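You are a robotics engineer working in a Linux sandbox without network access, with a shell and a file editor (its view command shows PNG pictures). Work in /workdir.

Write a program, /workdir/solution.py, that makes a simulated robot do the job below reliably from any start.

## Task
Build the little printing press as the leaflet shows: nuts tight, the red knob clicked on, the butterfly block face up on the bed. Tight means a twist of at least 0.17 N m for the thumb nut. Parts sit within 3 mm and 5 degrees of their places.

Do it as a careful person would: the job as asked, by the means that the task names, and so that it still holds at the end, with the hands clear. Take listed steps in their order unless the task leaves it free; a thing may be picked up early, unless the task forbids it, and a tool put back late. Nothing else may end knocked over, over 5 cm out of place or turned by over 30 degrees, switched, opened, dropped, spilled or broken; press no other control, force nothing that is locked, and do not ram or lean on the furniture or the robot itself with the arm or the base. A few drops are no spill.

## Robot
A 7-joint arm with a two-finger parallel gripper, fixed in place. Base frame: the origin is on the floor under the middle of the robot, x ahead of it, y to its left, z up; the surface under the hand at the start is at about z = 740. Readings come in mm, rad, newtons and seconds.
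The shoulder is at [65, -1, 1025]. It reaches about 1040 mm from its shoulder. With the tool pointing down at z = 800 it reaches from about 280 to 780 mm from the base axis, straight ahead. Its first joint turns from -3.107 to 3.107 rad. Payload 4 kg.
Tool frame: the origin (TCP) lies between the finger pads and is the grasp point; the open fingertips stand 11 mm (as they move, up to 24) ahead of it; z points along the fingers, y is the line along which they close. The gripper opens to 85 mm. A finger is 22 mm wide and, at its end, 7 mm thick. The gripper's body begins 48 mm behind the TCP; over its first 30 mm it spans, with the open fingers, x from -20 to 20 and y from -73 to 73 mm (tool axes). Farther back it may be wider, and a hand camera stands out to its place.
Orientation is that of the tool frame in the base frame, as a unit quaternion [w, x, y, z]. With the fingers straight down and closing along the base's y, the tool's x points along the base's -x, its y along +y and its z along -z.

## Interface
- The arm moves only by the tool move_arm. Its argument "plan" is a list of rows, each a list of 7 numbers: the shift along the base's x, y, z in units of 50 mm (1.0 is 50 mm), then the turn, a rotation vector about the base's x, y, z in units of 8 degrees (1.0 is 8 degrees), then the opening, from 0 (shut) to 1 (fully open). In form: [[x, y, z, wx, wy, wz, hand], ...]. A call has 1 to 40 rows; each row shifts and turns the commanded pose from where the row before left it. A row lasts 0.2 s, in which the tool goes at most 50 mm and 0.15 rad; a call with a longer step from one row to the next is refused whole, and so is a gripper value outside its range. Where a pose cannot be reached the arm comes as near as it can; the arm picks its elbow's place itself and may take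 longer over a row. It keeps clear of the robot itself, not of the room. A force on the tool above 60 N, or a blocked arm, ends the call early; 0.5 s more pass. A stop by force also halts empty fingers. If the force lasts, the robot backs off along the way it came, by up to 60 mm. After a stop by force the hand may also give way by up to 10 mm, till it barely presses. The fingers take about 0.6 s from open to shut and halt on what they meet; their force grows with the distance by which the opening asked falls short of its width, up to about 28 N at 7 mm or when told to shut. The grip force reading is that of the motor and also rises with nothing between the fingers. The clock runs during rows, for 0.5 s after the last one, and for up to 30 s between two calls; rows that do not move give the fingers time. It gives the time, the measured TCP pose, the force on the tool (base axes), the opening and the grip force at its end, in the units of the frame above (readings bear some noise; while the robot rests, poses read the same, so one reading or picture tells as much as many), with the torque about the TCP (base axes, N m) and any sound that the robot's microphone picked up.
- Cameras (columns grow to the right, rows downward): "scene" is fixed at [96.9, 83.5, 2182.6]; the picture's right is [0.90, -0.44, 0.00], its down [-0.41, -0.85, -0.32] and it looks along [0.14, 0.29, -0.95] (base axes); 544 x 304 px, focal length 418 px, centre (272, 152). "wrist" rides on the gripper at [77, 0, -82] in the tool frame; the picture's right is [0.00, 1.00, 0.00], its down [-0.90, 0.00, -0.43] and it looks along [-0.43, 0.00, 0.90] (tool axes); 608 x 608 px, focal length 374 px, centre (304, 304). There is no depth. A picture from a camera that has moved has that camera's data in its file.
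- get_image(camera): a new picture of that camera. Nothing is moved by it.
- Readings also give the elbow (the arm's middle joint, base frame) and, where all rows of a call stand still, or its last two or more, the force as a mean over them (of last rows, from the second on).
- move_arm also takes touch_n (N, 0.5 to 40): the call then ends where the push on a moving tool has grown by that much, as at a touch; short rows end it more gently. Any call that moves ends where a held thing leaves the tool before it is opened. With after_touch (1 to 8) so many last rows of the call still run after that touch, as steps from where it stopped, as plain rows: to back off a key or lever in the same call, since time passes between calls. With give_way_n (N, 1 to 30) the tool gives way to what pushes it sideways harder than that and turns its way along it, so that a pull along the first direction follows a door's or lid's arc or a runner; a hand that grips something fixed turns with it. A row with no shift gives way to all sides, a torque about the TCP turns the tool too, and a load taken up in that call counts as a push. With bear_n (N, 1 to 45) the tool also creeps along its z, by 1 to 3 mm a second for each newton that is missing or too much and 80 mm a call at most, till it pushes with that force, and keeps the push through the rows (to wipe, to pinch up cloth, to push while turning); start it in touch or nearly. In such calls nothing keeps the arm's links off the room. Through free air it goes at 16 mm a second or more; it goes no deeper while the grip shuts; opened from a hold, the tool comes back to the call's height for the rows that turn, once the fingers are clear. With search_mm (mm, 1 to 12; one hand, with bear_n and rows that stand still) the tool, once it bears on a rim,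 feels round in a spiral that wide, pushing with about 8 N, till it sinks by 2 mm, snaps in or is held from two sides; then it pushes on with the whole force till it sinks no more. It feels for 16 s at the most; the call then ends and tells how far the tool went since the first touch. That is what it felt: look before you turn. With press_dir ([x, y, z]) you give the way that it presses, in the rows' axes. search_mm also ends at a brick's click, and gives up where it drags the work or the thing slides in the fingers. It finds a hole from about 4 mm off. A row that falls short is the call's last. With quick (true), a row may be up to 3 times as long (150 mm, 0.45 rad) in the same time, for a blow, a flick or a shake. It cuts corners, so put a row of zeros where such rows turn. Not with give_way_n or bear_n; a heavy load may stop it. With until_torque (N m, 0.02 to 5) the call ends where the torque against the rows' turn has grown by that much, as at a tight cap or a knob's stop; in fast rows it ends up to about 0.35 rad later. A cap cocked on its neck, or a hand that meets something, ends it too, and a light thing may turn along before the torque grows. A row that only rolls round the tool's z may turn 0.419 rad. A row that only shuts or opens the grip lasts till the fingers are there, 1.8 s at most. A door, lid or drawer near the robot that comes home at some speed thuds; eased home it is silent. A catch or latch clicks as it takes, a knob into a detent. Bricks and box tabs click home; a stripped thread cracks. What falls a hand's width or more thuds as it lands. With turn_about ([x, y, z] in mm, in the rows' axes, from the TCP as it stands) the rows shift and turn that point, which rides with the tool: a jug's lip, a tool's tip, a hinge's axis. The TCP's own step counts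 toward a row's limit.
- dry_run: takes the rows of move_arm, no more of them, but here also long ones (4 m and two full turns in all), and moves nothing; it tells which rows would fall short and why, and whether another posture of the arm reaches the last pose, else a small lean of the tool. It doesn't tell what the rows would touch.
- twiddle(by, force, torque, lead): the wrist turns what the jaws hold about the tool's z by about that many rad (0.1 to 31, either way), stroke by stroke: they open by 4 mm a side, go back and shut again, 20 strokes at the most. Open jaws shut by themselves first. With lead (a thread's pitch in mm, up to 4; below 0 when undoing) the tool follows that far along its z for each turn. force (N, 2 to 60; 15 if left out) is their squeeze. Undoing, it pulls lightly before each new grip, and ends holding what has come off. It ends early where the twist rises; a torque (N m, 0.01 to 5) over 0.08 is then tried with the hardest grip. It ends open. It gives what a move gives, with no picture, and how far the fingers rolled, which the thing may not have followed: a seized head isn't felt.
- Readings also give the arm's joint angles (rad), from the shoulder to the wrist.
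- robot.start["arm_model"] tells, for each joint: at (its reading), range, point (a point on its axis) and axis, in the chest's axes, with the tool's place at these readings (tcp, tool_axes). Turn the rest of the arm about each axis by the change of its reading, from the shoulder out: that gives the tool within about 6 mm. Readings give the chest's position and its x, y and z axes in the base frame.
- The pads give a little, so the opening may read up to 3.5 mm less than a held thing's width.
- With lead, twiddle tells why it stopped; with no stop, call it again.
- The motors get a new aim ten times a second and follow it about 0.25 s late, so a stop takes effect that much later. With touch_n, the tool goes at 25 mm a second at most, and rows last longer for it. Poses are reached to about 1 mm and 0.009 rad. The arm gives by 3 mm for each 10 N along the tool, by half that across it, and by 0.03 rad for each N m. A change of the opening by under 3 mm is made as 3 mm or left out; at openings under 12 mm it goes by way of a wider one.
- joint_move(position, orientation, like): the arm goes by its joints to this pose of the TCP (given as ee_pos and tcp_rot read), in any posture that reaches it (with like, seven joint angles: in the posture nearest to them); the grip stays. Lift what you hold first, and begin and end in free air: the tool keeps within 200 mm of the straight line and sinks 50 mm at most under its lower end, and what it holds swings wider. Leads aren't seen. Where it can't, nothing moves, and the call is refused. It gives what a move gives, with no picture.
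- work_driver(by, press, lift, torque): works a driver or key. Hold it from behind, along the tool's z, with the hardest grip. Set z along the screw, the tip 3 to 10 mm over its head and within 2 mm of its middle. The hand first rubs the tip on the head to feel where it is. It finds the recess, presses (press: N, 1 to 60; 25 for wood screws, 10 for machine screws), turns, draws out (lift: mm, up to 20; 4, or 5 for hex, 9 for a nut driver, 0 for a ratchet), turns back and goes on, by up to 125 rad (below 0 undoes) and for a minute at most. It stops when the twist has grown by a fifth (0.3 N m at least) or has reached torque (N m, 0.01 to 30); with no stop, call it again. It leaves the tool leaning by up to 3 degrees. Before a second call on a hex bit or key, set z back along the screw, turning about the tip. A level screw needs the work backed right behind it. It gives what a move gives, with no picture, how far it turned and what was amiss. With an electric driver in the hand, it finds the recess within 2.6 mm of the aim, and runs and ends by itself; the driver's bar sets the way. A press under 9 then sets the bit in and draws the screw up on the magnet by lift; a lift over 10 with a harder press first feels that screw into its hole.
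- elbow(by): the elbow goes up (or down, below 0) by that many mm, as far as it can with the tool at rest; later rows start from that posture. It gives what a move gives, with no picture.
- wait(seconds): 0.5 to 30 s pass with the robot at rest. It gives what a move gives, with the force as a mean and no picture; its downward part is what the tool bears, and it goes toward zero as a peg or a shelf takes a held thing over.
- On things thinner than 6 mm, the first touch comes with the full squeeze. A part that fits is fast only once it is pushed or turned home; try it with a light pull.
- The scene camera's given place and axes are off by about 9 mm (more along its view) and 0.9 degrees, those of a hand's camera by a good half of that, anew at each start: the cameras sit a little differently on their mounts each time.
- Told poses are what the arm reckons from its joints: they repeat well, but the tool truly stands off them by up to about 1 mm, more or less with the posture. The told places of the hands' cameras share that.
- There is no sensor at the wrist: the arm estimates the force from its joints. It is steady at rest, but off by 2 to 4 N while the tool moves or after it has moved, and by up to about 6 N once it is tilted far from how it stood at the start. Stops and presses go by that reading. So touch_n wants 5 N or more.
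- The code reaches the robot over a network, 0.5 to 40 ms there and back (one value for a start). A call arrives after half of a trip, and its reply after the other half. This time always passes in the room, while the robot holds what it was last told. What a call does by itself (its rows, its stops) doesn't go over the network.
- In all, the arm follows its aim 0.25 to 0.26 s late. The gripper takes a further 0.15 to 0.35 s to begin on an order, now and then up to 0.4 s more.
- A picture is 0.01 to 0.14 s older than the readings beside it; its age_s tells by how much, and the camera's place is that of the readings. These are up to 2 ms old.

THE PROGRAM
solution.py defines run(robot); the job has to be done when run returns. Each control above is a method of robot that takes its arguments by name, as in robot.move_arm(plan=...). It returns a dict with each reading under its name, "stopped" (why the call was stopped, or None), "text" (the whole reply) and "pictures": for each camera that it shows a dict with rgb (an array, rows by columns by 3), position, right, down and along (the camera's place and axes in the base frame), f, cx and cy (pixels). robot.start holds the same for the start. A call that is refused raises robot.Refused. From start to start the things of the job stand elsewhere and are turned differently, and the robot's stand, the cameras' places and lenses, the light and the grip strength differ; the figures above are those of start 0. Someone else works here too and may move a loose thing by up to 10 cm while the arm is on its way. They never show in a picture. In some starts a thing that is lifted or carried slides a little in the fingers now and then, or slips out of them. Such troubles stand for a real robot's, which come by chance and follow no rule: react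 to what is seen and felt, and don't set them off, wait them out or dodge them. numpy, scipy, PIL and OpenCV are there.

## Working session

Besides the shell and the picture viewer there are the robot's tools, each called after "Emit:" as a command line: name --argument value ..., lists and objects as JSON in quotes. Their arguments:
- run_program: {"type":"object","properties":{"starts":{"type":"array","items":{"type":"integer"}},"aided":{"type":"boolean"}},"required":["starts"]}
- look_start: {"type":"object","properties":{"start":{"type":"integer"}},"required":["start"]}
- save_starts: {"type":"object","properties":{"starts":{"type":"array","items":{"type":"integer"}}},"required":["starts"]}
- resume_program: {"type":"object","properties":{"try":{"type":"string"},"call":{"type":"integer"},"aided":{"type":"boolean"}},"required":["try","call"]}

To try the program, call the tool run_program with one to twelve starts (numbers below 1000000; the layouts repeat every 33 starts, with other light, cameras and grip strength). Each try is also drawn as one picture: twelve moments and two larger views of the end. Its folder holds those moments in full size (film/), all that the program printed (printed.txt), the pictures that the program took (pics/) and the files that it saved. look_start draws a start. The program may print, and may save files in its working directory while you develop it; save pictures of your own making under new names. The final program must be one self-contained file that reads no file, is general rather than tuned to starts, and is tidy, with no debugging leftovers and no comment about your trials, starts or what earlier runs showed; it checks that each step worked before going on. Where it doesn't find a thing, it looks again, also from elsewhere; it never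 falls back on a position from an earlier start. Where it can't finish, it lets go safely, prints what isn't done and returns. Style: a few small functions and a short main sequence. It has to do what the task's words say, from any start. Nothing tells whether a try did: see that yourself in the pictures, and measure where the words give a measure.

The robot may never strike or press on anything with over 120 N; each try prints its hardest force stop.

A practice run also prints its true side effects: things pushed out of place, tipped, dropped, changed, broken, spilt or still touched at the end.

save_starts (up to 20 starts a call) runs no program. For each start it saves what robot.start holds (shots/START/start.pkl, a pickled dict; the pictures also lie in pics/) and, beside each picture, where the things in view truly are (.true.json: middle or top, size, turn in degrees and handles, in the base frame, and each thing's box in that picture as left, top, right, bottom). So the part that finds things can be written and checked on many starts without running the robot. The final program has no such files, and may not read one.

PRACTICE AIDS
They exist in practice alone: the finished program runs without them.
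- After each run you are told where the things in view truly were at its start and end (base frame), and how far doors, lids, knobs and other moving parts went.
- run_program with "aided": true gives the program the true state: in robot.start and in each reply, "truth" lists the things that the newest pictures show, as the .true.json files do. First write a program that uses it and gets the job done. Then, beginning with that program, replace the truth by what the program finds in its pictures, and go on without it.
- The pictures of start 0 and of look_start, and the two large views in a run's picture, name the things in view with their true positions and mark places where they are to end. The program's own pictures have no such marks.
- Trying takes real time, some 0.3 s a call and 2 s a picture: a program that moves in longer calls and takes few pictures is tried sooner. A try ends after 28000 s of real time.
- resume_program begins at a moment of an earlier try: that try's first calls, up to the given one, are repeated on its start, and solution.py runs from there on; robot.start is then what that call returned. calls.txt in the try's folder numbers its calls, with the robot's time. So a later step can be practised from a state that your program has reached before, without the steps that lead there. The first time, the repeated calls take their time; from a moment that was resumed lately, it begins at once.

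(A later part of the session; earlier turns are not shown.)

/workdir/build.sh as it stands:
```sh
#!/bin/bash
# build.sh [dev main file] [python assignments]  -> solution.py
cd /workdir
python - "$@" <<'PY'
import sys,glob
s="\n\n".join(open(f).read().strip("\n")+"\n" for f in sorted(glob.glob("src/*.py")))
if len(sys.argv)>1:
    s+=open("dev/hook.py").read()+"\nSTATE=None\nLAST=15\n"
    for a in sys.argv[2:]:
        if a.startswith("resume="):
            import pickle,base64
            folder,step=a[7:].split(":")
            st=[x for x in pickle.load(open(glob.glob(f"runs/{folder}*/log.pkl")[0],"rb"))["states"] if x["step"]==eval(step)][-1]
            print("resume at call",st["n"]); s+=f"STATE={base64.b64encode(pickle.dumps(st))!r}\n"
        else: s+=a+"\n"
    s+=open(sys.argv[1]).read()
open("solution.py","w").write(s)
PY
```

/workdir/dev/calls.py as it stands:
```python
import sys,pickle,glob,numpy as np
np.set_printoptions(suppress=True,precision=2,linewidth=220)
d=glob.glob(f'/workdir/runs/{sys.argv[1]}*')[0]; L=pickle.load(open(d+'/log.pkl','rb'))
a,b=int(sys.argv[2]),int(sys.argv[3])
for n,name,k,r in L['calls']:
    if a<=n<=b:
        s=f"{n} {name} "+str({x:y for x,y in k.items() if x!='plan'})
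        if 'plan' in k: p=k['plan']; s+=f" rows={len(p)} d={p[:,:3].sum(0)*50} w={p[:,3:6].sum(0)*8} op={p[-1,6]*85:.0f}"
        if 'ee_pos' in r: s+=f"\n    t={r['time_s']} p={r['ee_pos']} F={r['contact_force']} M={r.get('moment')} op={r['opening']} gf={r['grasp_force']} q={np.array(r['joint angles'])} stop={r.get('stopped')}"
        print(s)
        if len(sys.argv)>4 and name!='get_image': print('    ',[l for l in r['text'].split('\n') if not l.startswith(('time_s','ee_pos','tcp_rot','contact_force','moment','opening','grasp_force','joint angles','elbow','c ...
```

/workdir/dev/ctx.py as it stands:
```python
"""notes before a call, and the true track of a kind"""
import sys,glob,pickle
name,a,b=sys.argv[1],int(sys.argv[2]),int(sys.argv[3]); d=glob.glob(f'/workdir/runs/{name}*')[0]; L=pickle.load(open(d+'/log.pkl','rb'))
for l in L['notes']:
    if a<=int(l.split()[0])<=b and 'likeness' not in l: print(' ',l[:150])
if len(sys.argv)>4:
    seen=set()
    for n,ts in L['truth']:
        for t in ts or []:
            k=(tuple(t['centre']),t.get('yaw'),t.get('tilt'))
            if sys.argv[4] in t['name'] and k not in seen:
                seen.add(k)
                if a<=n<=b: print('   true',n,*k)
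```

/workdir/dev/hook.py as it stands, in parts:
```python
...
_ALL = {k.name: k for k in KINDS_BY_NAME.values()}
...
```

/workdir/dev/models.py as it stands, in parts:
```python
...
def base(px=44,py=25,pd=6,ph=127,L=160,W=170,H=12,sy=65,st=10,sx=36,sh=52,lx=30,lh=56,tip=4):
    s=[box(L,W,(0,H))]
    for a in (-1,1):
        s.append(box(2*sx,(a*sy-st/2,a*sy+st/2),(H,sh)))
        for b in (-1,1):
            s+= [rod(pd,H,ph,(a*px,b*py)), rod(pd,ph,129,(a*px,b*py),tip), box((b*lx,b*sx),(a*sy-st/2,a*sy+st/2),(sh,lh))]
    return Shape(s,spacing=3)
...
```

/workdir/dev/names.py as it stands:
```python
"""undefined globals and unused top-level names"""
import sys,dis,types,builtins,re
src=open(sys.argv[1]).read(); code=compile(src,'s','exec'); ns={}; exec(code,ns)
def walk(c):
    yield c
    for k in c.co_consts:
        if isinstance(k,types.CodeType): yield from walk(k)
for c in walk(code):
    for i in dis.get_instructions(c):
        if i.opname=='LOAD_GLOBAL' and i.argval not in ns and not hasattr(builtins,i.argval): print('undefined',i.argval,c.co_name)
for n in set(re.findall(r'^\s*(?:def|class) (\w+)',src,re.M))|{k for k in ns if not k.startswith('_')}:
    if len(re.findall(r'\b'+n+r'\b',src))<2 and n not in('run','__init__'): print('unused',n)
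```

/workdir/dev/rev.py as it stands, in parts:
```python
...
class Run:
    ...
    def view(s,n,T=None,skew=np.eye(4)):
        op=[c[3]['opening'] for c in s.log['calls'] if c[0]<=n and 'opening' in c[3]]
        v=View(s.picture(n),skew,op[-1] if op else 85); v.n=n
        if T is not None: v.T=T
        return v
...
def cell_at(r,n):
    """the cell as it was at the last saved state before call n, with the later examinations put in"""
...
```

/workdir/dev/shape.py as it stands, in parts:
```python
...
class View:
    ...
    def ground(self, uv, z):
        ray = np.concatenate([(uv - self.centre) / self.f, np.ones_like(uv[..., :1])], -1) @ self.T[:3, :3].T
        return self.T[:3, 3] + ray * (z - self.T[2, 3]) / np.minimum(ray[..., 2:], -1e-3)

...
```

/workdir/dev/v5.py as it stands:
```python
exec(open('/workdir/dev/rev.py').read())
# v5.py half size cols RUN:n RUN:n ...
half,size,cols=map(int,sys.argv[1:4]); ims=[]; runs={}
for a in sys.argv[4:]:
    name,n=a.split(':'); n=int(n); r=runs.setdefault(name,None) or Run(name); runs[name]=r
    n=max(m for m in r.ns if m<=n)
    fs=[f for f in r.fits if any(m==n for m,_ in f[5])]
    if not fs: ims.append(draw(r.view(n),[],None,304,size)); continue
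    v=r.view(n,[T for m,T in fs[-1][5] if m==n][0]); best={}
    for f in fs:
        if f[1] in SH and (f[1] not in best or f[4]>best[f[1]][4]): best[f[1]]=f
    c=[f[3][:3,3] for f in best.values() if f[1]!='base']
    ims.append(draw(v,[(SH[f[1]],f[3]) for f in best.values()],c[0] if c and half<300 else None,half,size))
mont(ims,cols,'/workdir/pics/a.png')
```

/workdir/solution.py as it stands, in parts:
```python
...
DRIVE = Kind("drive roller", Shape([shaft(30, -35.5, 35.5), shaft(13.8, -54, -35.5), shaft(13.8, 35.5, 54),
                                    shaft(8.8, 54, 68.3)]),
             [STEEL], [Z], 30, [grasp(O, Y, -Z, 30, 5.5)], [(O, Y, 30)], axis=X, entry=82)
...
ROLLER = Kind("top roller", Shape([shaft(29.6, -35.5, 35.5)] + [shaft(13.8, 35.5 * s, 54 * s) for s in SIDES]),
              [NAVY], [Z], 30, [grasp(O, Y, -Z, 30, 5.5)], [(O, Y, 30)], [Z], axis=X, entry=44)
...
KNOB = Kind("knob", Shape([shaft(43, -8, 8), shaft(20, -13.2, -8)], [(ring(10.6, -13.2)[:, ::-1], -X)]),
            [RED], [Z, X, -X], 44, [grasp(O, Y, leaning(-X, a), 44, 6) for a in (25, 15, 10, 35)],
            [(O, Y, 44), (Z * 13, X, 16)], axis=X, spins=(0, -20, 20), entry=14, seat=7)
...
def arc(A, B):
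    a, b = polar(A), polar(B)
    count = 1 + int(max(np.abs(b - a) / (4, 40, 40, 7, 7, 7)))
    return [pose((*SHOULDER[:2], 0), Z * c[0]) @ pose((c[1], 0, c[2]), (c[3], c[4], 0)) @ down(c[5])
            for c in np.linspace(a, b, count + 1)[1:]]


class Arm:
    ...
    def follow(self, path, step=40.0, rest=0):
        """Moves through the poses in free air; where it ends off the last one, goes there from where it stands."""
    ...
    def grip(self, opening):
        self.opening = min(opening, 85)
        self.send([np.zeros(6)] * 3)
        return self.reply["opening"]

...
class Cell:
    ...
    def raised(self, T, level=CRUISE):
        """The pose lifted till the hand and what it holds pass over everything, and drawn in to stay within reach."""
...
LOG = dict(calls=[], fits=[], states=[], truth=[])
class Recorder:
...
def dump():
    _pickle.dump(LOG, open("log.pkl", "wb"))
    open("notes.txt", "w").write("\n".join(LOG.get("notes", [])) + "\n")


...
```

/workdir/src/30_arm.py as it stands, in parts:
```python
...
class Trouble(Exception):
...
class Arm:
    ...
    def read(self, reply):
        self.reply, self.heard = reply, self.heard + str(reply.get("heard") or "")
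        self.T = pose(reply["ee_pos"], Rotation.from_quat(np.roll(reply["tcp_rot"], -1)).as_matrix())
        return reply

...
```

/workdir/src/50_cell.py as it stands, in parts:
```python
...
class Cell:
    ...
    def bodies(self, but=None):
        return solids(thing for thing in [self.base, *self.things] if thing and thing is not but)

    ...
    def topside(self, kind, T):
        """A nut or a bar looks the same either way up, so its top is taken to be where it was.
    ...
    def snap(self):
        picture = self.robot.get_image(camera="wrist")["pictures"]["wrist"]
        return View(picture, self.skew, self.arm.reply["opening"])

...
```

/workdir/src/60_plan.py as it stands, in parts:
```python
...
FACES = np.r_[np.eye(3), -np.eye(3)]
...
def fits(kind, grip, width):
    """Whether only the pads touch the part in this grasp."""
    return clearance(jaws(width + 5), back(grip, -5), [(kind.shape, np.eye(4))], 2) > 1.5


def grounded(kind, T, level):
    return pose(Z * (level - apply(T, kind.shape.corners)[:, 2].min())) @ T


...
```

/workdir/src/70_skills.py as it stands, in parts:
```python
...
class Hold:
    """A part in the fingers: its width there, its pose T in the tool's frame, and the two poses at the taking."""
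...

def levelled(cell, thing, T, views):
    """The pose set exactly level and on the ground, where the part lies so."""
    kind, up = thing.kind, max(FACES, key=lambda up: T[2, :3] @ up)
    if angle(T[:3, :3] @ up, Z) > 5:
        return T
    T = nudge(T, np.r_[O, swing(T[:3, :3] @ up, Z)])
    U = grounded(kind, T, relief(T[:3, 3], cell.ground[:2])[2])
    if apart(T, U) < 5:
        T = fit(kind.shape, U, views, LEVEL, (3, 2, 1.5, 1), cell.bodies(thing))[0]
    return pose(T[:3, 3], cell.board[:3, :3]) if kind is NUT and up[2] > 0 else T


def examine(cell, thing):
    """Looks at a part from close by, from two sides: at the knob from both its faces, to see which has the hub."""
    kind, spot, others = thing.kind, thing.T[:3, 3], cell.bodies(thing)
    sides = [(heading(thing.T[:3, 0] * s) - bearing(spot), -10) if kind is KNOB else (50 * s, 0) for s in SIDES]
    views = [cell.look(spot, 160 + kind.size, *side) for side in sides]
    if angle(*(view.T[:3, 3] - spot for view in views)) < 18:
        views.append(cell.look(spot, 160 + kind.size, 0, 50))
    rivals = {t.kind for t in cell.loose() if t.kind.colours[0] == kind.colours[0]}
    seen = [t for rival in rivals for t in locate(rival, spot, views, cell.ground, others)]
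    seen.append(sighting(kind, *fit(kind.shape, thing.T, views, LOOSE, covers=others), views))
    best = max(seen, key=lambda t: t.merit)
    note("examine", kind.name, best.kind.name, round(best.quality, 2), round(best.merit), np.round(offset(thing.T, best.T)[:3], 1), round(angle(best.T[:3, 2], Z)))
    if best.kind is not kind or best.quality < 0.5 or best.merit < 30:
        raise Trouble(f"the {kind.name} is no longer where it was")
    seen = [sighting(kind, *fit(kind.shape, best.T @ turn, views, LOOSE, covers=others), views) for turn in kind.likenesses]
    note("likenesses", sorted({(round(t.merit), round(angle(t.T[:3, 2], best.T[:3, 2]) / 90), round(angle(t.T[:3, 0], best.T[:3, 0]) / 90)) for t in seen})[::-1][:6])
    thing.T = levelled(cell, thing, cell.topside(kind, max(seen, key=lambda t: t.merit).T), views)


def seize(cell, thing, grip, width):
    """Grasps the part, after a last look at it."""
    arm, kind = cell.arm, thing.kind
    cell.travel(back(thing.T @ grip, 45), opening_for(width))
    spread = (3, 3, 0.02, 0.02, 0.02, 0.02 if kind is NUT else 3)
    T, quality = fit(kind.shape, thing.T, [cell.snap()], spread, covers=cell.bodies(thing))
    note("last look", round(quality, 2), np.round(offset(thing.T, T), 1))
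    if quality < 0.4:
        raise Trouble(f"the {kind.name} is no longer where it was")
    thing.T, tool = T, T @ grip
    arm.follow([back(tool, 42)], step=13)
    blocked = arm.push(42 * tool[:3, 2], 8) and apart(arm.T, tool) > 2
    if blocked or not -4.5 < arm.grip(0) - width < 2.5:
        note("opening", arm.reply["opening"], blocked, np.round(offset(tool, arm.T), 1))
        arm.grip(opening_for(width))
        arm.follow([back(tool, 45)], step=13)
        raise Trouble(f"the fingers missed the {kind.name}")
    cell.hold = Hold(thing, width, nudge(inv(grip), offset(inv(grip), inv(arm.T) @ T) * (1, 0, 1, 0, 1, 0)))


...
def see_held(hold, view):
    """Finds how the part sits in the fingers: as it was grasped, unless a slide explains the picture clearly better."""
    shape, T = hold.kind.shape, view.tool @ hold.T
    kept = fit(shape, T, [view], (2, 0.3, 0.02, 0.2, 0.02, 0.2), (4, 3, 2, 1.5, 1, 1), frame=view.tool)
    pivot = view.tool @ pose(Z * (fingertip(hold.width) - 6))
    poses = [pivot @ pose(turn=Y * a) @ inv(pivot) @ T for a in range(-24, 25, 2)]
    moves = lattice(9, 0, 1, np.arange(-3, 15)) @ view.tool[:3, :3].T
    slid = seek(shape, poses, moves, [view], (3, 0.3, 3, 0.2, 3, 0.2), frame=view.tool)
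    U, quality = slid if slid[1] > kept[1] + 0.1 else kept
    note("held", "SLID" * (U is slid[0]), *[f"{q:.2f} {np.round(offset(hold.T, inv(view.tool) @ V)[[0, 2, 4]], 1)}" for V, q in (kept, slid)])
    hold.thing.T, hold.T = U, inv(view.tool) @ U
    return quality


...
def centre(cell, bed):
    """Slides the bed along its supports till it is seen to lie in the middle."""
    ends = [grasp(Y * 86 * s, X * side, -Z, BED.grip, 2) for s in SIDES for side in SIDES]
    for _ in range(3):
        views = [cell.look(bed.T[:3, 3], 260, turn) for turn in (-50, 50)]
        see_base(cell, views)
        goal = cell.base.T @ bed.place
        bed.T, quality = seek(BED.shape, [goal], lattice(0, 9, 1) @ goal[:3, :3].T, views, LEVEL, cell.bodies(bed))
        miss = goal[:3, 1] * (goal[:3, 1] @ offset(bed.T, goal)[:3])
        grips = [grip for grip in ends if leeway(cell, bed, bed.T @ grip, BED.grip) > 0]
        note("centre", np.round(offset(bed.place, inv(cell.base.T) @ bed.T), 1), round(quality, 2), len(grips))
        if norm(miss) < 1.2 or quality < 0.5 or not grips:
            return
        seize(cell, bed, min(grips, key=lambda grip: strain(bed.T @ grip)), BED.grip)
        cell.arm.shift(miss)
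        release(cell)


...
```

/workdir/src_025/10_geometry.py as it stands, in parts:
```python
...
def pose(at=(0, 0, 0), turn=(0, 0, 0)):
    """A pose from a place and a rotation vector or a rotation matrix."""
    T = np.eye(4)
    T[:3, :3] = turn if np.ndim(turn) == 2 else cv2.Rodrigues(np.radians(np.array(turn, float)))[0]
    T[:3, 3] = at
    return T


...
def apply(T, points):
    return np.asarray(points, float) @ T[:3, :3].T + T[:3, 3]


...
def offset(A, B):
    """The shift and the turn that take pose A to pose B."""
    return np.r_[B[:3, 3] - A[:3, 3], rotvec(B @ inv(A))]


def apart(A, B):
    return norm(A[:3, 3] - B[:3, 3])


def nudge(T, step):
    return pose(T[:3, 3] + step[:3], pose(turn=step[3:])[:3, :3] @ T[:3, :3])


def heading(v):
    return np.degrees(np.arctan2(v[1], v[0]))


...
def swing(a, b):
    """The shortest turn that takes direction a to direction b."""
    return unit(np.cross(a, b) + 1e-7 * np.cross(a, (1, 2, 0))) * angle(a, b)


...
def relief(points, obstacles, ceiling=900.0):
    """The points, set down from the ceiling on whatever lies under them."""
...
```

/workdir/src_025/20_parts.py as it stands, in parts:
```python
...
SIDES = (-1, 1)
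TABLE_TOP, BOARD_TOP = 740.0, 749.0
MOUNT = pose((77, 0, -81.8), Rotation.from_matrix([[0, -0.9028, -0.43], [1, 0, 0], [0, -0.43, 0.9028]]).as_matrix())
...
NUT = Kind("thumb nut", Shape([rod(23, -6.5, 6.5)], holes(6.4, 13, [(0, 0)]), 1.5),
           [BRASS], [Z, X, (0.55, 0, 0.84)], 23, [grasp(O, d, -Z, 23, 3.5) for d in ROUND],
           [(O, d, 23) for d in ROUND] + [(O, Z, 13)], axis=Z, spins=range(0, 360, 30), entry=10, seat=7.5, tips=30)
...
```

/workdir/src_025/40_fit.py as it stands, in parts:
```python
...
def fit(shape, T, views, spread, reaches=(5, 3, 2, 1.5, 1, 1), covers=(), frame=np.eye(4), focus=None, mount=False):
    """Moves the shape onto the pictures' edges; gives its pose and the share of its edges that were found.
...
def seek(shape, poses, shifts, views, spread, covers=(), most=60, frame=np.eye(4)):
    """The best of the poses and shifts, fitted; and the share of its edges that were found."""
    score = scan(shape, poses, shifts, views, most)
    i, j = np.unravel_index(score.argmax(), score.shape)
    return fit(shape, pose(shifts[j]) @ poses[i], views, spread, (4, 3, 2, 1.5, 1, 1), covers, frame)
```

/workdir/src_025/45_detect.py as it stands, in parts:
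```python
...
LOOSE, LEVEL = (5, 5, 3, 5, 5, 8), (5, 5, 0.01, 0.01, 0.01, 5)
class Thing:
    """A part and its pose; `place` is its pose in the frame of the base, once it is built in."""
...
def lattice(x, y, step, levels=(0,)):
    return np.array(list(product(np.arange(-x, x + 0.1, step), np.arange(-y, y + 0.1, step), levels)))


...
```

View /workdir/pics/a.png

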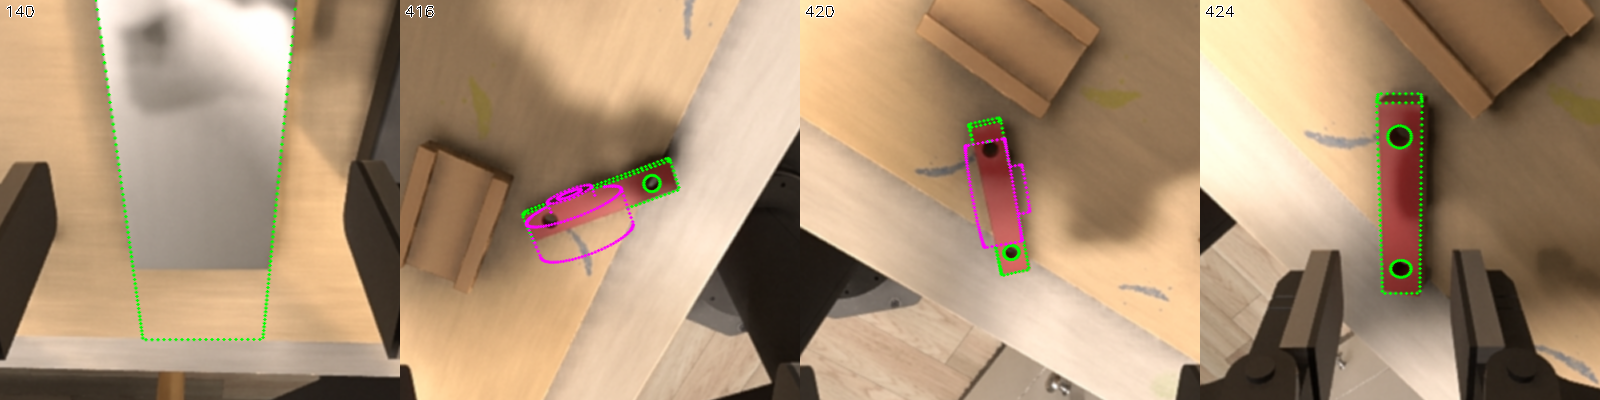

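```bash
cd /workdir && python - <<'EOF'
def sub(f,a,b):
    s=open(f).read(); assert s.count(a)==1,(f,a,s.count(a)); open(f,'w').write(s.replace(a,b))
f='src/70_skills.py'; s=open(f).read()
a=s.index('def levelled'); b=s.index('def examine')
s=s[:a]+'''def levelled(cell, thing, T, quality, views):
    """The pose set exactly level and on the ground, where the part lies so."""
    kind, up = thing.kind, max(FACES, key=lambda up: T[2, :3] @ up)
    tilt, found = swing(T[:3, :3] @ up, Z), 0
    level = nudge(T, np.r_[O, tilt])
    lying = grounded(kind, level, relief(T[:3, 3], cell.ground[:2])[2])
    if apart(level, lying) < 5:
        level, found = fit(kind.shape, lying, views, LEVEL, (3, 2, 1.5, 1), cell.bodies(thing))
    note("levelled", round(norm(tilt)), round(quality, 2), round(found, 2))
    if norm(tilt) > (18 if found > quality - 0.05 else 5):
        return T
    return pose(level[:3, 3], cell.board[:3, :3]) if kind is NUT and up[2] > 0 else level


'''+s[b:]
open(f,'w').write(s)
sub(f,'''    thing.T = levelled(cell, thing, cell.topside(kind, max(seen, key=lambda t: t.merit).T), views)
''','''    best = max(seen, key=lambda t: t.merit)
    thing.T = levelled(cell, thing, cell.topside(kind, best.T), best.quality, views)
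''')
sub(f,'''    T, quality = fit(kind.shape, thing.T, [cell.snap()], spread, covers=cell.bodies(thing))
''','''    lengthways = lattice(kind.size // 2, 0, 1) @ (thing.T @ grip)[:3, :3].T
    T, quality = seek(kind.shape, [thing.T], lengthways, [cell.snap()], spread, cell.bodies(thing))
''')
sub(f,'''    if quality < 0.4:
        raise Trouble(f"the {kind.name} is no longer where it was")
    thing.T, tool''','''    if quality < 0.4 or apart(T, thing.T) > 8:
        raise Trouble(f"the {kind.name} is no longer where it was")
    thing.T, tool''')
sub(f,'moves = lattice(9, 0, 1, np.arange(-3, 15))','moves = lattice(max(9, hold.kind.size // 3), 0, 1, np.arange(-3, 15))')
sub(f,'lattice(0, 9, 1) @ goal','lattice(0, 30, 1) @ goal')
sub('src/20_parts.py','TABLE_TOP, BOARD_TOP = 740.0, 749.0','BOARD_TOP = 749.0')
EOF
grep -n "TABLE_TOP" src/* dev/*.py | head -3
cat > dev/t_last.py <<'EOF'
"""replays the last looks and the in-hand looks of logged runs with the present code"""
exec(open('/workdir/dev/rev.py').read())
def note(*a): pass
import os
for d in sorted(glob.glob('/workdir/runs/'+sys.argv[1]+'*')):
    r=Run(os.path.basename(d)); out=[]; cnt=[0,0]
    for i,f in enumerate(r.fits):
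        if f[0]=='seize':
            kind=_ALL[f[1]]; n,VT=f[5][0]; v=r.view(n,VT); cell=cell_at(r,n)
            t=min((t for t in cell.things if t.kind is kind),key=lambda t:apart(t.T,f[2]))
            spread=(3,3,.02,.02,.02,.02 if kind is NUT else 3)
            T,q=seek(kind.shape,[f[2]],lattice(kind.size//2,0,1)@v.tool[:3,:3].T,[v],spread,cell.bodies(t)); cnt[0]+=1
            if apart(T,f[3])>.7 or abs(q-f[4])>.08: out.append(f"last {n} {f[1]} {f[4]:.2f}->{q:.2f} {np.round(offset(f[3],T)[:3],1)}")
        if f[0]=='see_held':
            kind=_ALL[f[1]]; n,VT=f[5][0]; v=r.view(n,VT); g=r.fits[i+1]
            old=g if g[4]>f[4]+.1 else f
            t=Thing(kind,f[2]); w=round([c[3]['opening'] for c in r.log['calls'] if c[0]<=n and 'opening' in c[3]][-1]); h=Hold(t,w,inv(v.tool)@f[2])
            q=see_held(h,v); cnt[1]+=1
            if apart(t.T,old[3])>1 : out.append(f"held {n} {f[1]} {old[4]:.2f}->{q:.2f} {np.round(offset(inv(v.tool)@old[3],h.T)[[0,2,4]],1)}")
    print(d[-3:],cnt,*out,sep='\n   ')
EOF
OMP_NUM_THREADS=1 python dev/t_last.py 028
```

```text
264
   [19, 18]
272
   [18, 17]
   last 293 thumb nut 0.03->0.09 [18.1 -9.4 -0. ]
273
   [16, 16]
274
   [25, 20]
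   last 312 bearing block 0.05->0.06 [-1.3 12.5  4.4]
278
   [19, 18]
281
   [20, 18]
282
   [21, 21]
284
   [24, 21]
   last 140 bed 0.43->0.51 [36.3 38.1 -7.3]
   held 148 bed 0.47->0.89 [54.9 -7.9 -0.1]
   held 152 bed 0.45->0.86 [54.  -7.9 -0.1]
   last 322 bearing block 0.80->0.82 [-0.5 -0.5  0.7]
291
   [21, 19]
   last 270 bridge bar 0.08->0.20 [-11.9   5.7  -6.7]
292
   [24, 21]
   held 210 bearing block 0.67->0.67 [ 3.5  0.4 17.3]
   last 300 bearing block 0.77->0.78 [-1.1 -0.2  0.6]
```

```bash
cd /workdir && python - <<'EOF'
def sub(f,a,b):
    s=open(f).read(); assert s.count(a)==1,(f,a,s.count(a)); open(f,'w').write(s.replace(a,b))
sub('src/70_skills.py',"lengthways = lattice(kind.size // 2, 0, 1) @ (thing.T @ grip)[:3, :3].T","lengthways = apply(pose(turn=Z * heading((thing.T @ grip)[:3, 0])), lattice(kind.size // 2, 0, 1))")
EOF
python dev/ctx.py 028_start292 192 234 bearing;  OMP_NUM_THREADS=1 python dev/v5.py 90 500 3 028_start292:199 028_start292:210 028_start292:224
```

```text
  198 t405 examine bearing block bearing block 0.67 94 [ 0.7 -0.4 -0.8] 2
  198 t405 shift bearing block 21 7 25 25
  202 t415 last look 0.86 [-0.1  0.  -0.   0.  -0.  -0.2]
  210 t429 held SLID 0.52 [-0.8  0.  -0. ] 0.67 [-4.   1.9 -9.6]
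  222 t448 examine bearing block bearing block 0.69 84 [3.4 5.  0.6] 0
  227 t461 last look 0.7 [-0.1 -0.7  0.  -0.   0.  -0.1]
  232 t468 TROUBLE bearing block stopped in row 1: the held thing left the tool; the commanded pose is now the measured one
   true 205 (190.0, 737.0, 761.0) 108.0 8
   true 206 (191.0, 737.0, 786.0) 108.0 8
   true 207 (188.0, 716.0, 908.0) 108.0 8
   true 208 (115.0, 518.0, 908.0) 144.0 3
   true 209 (115.0, 519.0, 801.0) 144.0 3
   true 211 (116.0, 521.0, 794.0) 144.0 10
   true 212 (116.0, 521.0, 764.0) 144.0 10
   true 213 (118.0, 523.0, 760.0) 144.0 0
   true 231 (111.0, 531.0, 762.0) 149.0 56
   true 232 (99.0, 539.0, 759.0) 100.0 90
```

View /workdir/pics/a.png

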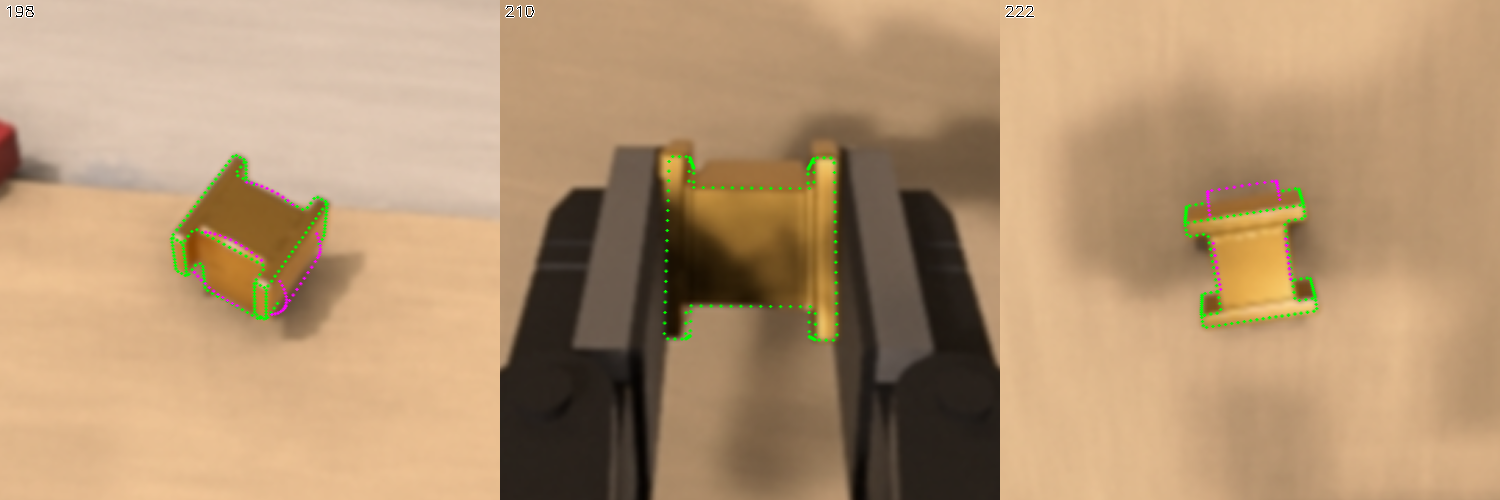

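```bash
cd /workdir && python dev/calls.py 028_start292 226 232 | cut -c1-200; python - <<'EOF'
import pickle
L=pickle.load(open('/workdir/runs/028_start292/log.pkl','rb'))
for n,ts in L['truth']:
    if 226<=n<=232: print(n,[(t['centre'],t['yaw'],t.get('tilt')) for t in ts if 'bearing' in t['name']])
EOF
OMP_NUM_THREADS=1 python dev/v5.py 120 500 3 028_start292:227
```

```text
226 move_arm {} rows=9 d=[ -0.15  -0.11 -90.6 ] w=[ 0.05 -0.04  0.01] op=35
    t=461.1 p=[118.0, 523.1, 831.7] F=[0.9, 3.2, 1.9] M=[-0.63, -0.03, 0.05] op=35.2 gf=0.2 q=[ 1.69  0.75  0.39  1.52 -0.33  0.94 -0.26] stop=None
227 get_image {'camera': 'wrist'}
228 move_arm {} rows=1 d=[-0.32 -0.74 -3.07] w=[ 0.05 -0.04 -0.1 ] op=35
    t=461.9 p=[117.4, 521.9, 828.9] F=[-1.0, 1.7, 2.7] M=[-0.42, -0.26, 0.04] op=35.2 gf=0.0 q=[ 1.69  0.75  0.39  1.53 -0.33  0.92 -0.26] stop=None
229 move_arm {'touch_n': 8} rows=2 d=[ -0.  -0. -42.] w=[0. 0. 0.] op=35
    t=464.1 p=[117.4, 521.7, 786.0] F=[0.0, 0.1, 1.1] M=[-0.07, -0.06, 0.07] op=35.2 gf=0.0 q=[ 1.68  0.82  0.36  1.56 -0.35  0.83 -0.24] stop=None
230 move_arm {} rows=3 d=[0. 0. 0.] w=[0. 0. 0.] op=0
    t=465.6 p=[117.4, 521.5, 787.2] F=[0.3, 0.3, 1.3] M=[-0.1, 0.01, 0.09] op=20.7 gf=33.9 q=[ 1.68  0.82  0.36  1.56 -0.35  0.83 -0.24] stop=None
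231 move_arm {'touch_n': 16} rows=1 d=[ 0.  0. 25.] w=[0. 0. 0.] op=0
    t=467.2 p=[117.4, 522.2, 812.3] F=[1.4, 1.0, 0.8] M=[-0.08, 0.15, -0.11] op=21.2 gf=0.1 q=[ 1.68  0.78  0.37  1.55 -0.33  0.88 -0.26] stop=None
232 move_arm {} rows=4 d=[  0.     0.   123.85] w=[-0. -0.  0.] op=0
    t=467.8 p=[117.2, 522.1, 822.5] F=[-1.0, 1.5, 0.7] M=[-0.27, -0.15, -0.01] op=0.0 gf=25.3 q=[ 1.68  0.76  0.38  1.54 -0.32  0.9  -0.27] stop=stopped in row 1: the held thing left the tool; the com
226 [([118.0, 523.0, 760.0], 144.0, 0), ([451.0, 369.0, 760.0], -131.0, 0)]
227 [([118.0, 523.0, 760.0], 144.0, 0), ([451.0, 369.0, 760.0], -131.0, 0)]
228 [([118.0, 523.0, 760.0], 144.0, 0), ([451.0, 369.0, 760.0], -131.0, 0)]
229 [([118.0, 523.0, 760.0], 144.0, 0), ([451.0, 369.0, 760.0], -131.0, 0)]
230 [([118.0, 523.0, 760.0], 144.0, 0), ([451.0, 369.0, 760.0], -131.0, 0)]
231 [([111.0, 531.0, 762.0], 149.0, 56), ([451.0, 369.0, 760.0], -131.0, 0)]
232 [([99.0, 539.0, 759.0], 100.0, 90), ([451.0, 369.0, 760.0], -131.0, 0)]
```

View /workdir/pics/a.png

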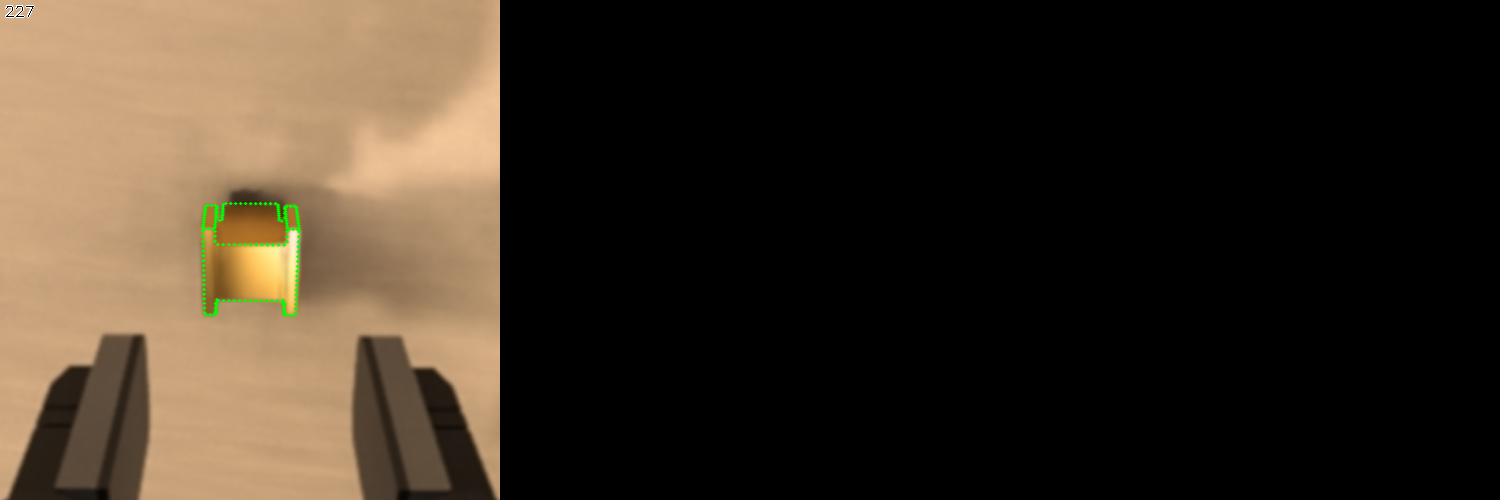

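```bash
cd /workdir && cat > dev/m_chaos.py <<'EOF'


# practice only: lets parts fall at random on their way to the press
_insert, _rng, _seen = insert, None, set()


def insert(cell, place):
    arm, hold = cell.arm, cell.hold
    key = (hold.kind.name, *np.round(place[:3, 3]))
    if key not in _seen and hold.kind not in (DRIVE, ROLLER, KNOB) and _rng.random() < 0.55:
        _seen.add(key)
        arm.follow([cell.raised(arm.aim)])
        path = arc(arm.aim, cell.raised(cell.base.T @ place @ inv(hold.T)))
        path = [T for T in path if norm((T[:3, 3] - cell.base.T[:3, 3])[:2]) > 95] or [arm.aim]
        k = _rng.integers(len(path))
        arm.follow(path[:k + 1])
        arm.grip(hold.width + 3)
        note("DROP", hold.kind.name, np.round(inv(cell.base.T) @ arm.T)[:3, 3])
        cell.hold = None
        raise Trouble("dropped")
    _seen.add(key)
    _insert(cell, place)


_run = run


def run(robot):
    global _rng
    _rng = np.random.default_rng(int(robot.start["pictures"]["scene"]["rgb"].sum()))
    try:
        _run(Recorder(robot))
    except Exception:
        note(_tb.format_exc()); print(_tb.format_exc()[-500:])
    print(sum("TROUBLE" in n for n in LOG["notes"]), "troubles")
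    dump()
EOF
./build.sh dev/m_chaos.py && python dev/names.py solution.py
```

```text
unused load_state
unused LAST
unused STATE
unused __getattr__
```

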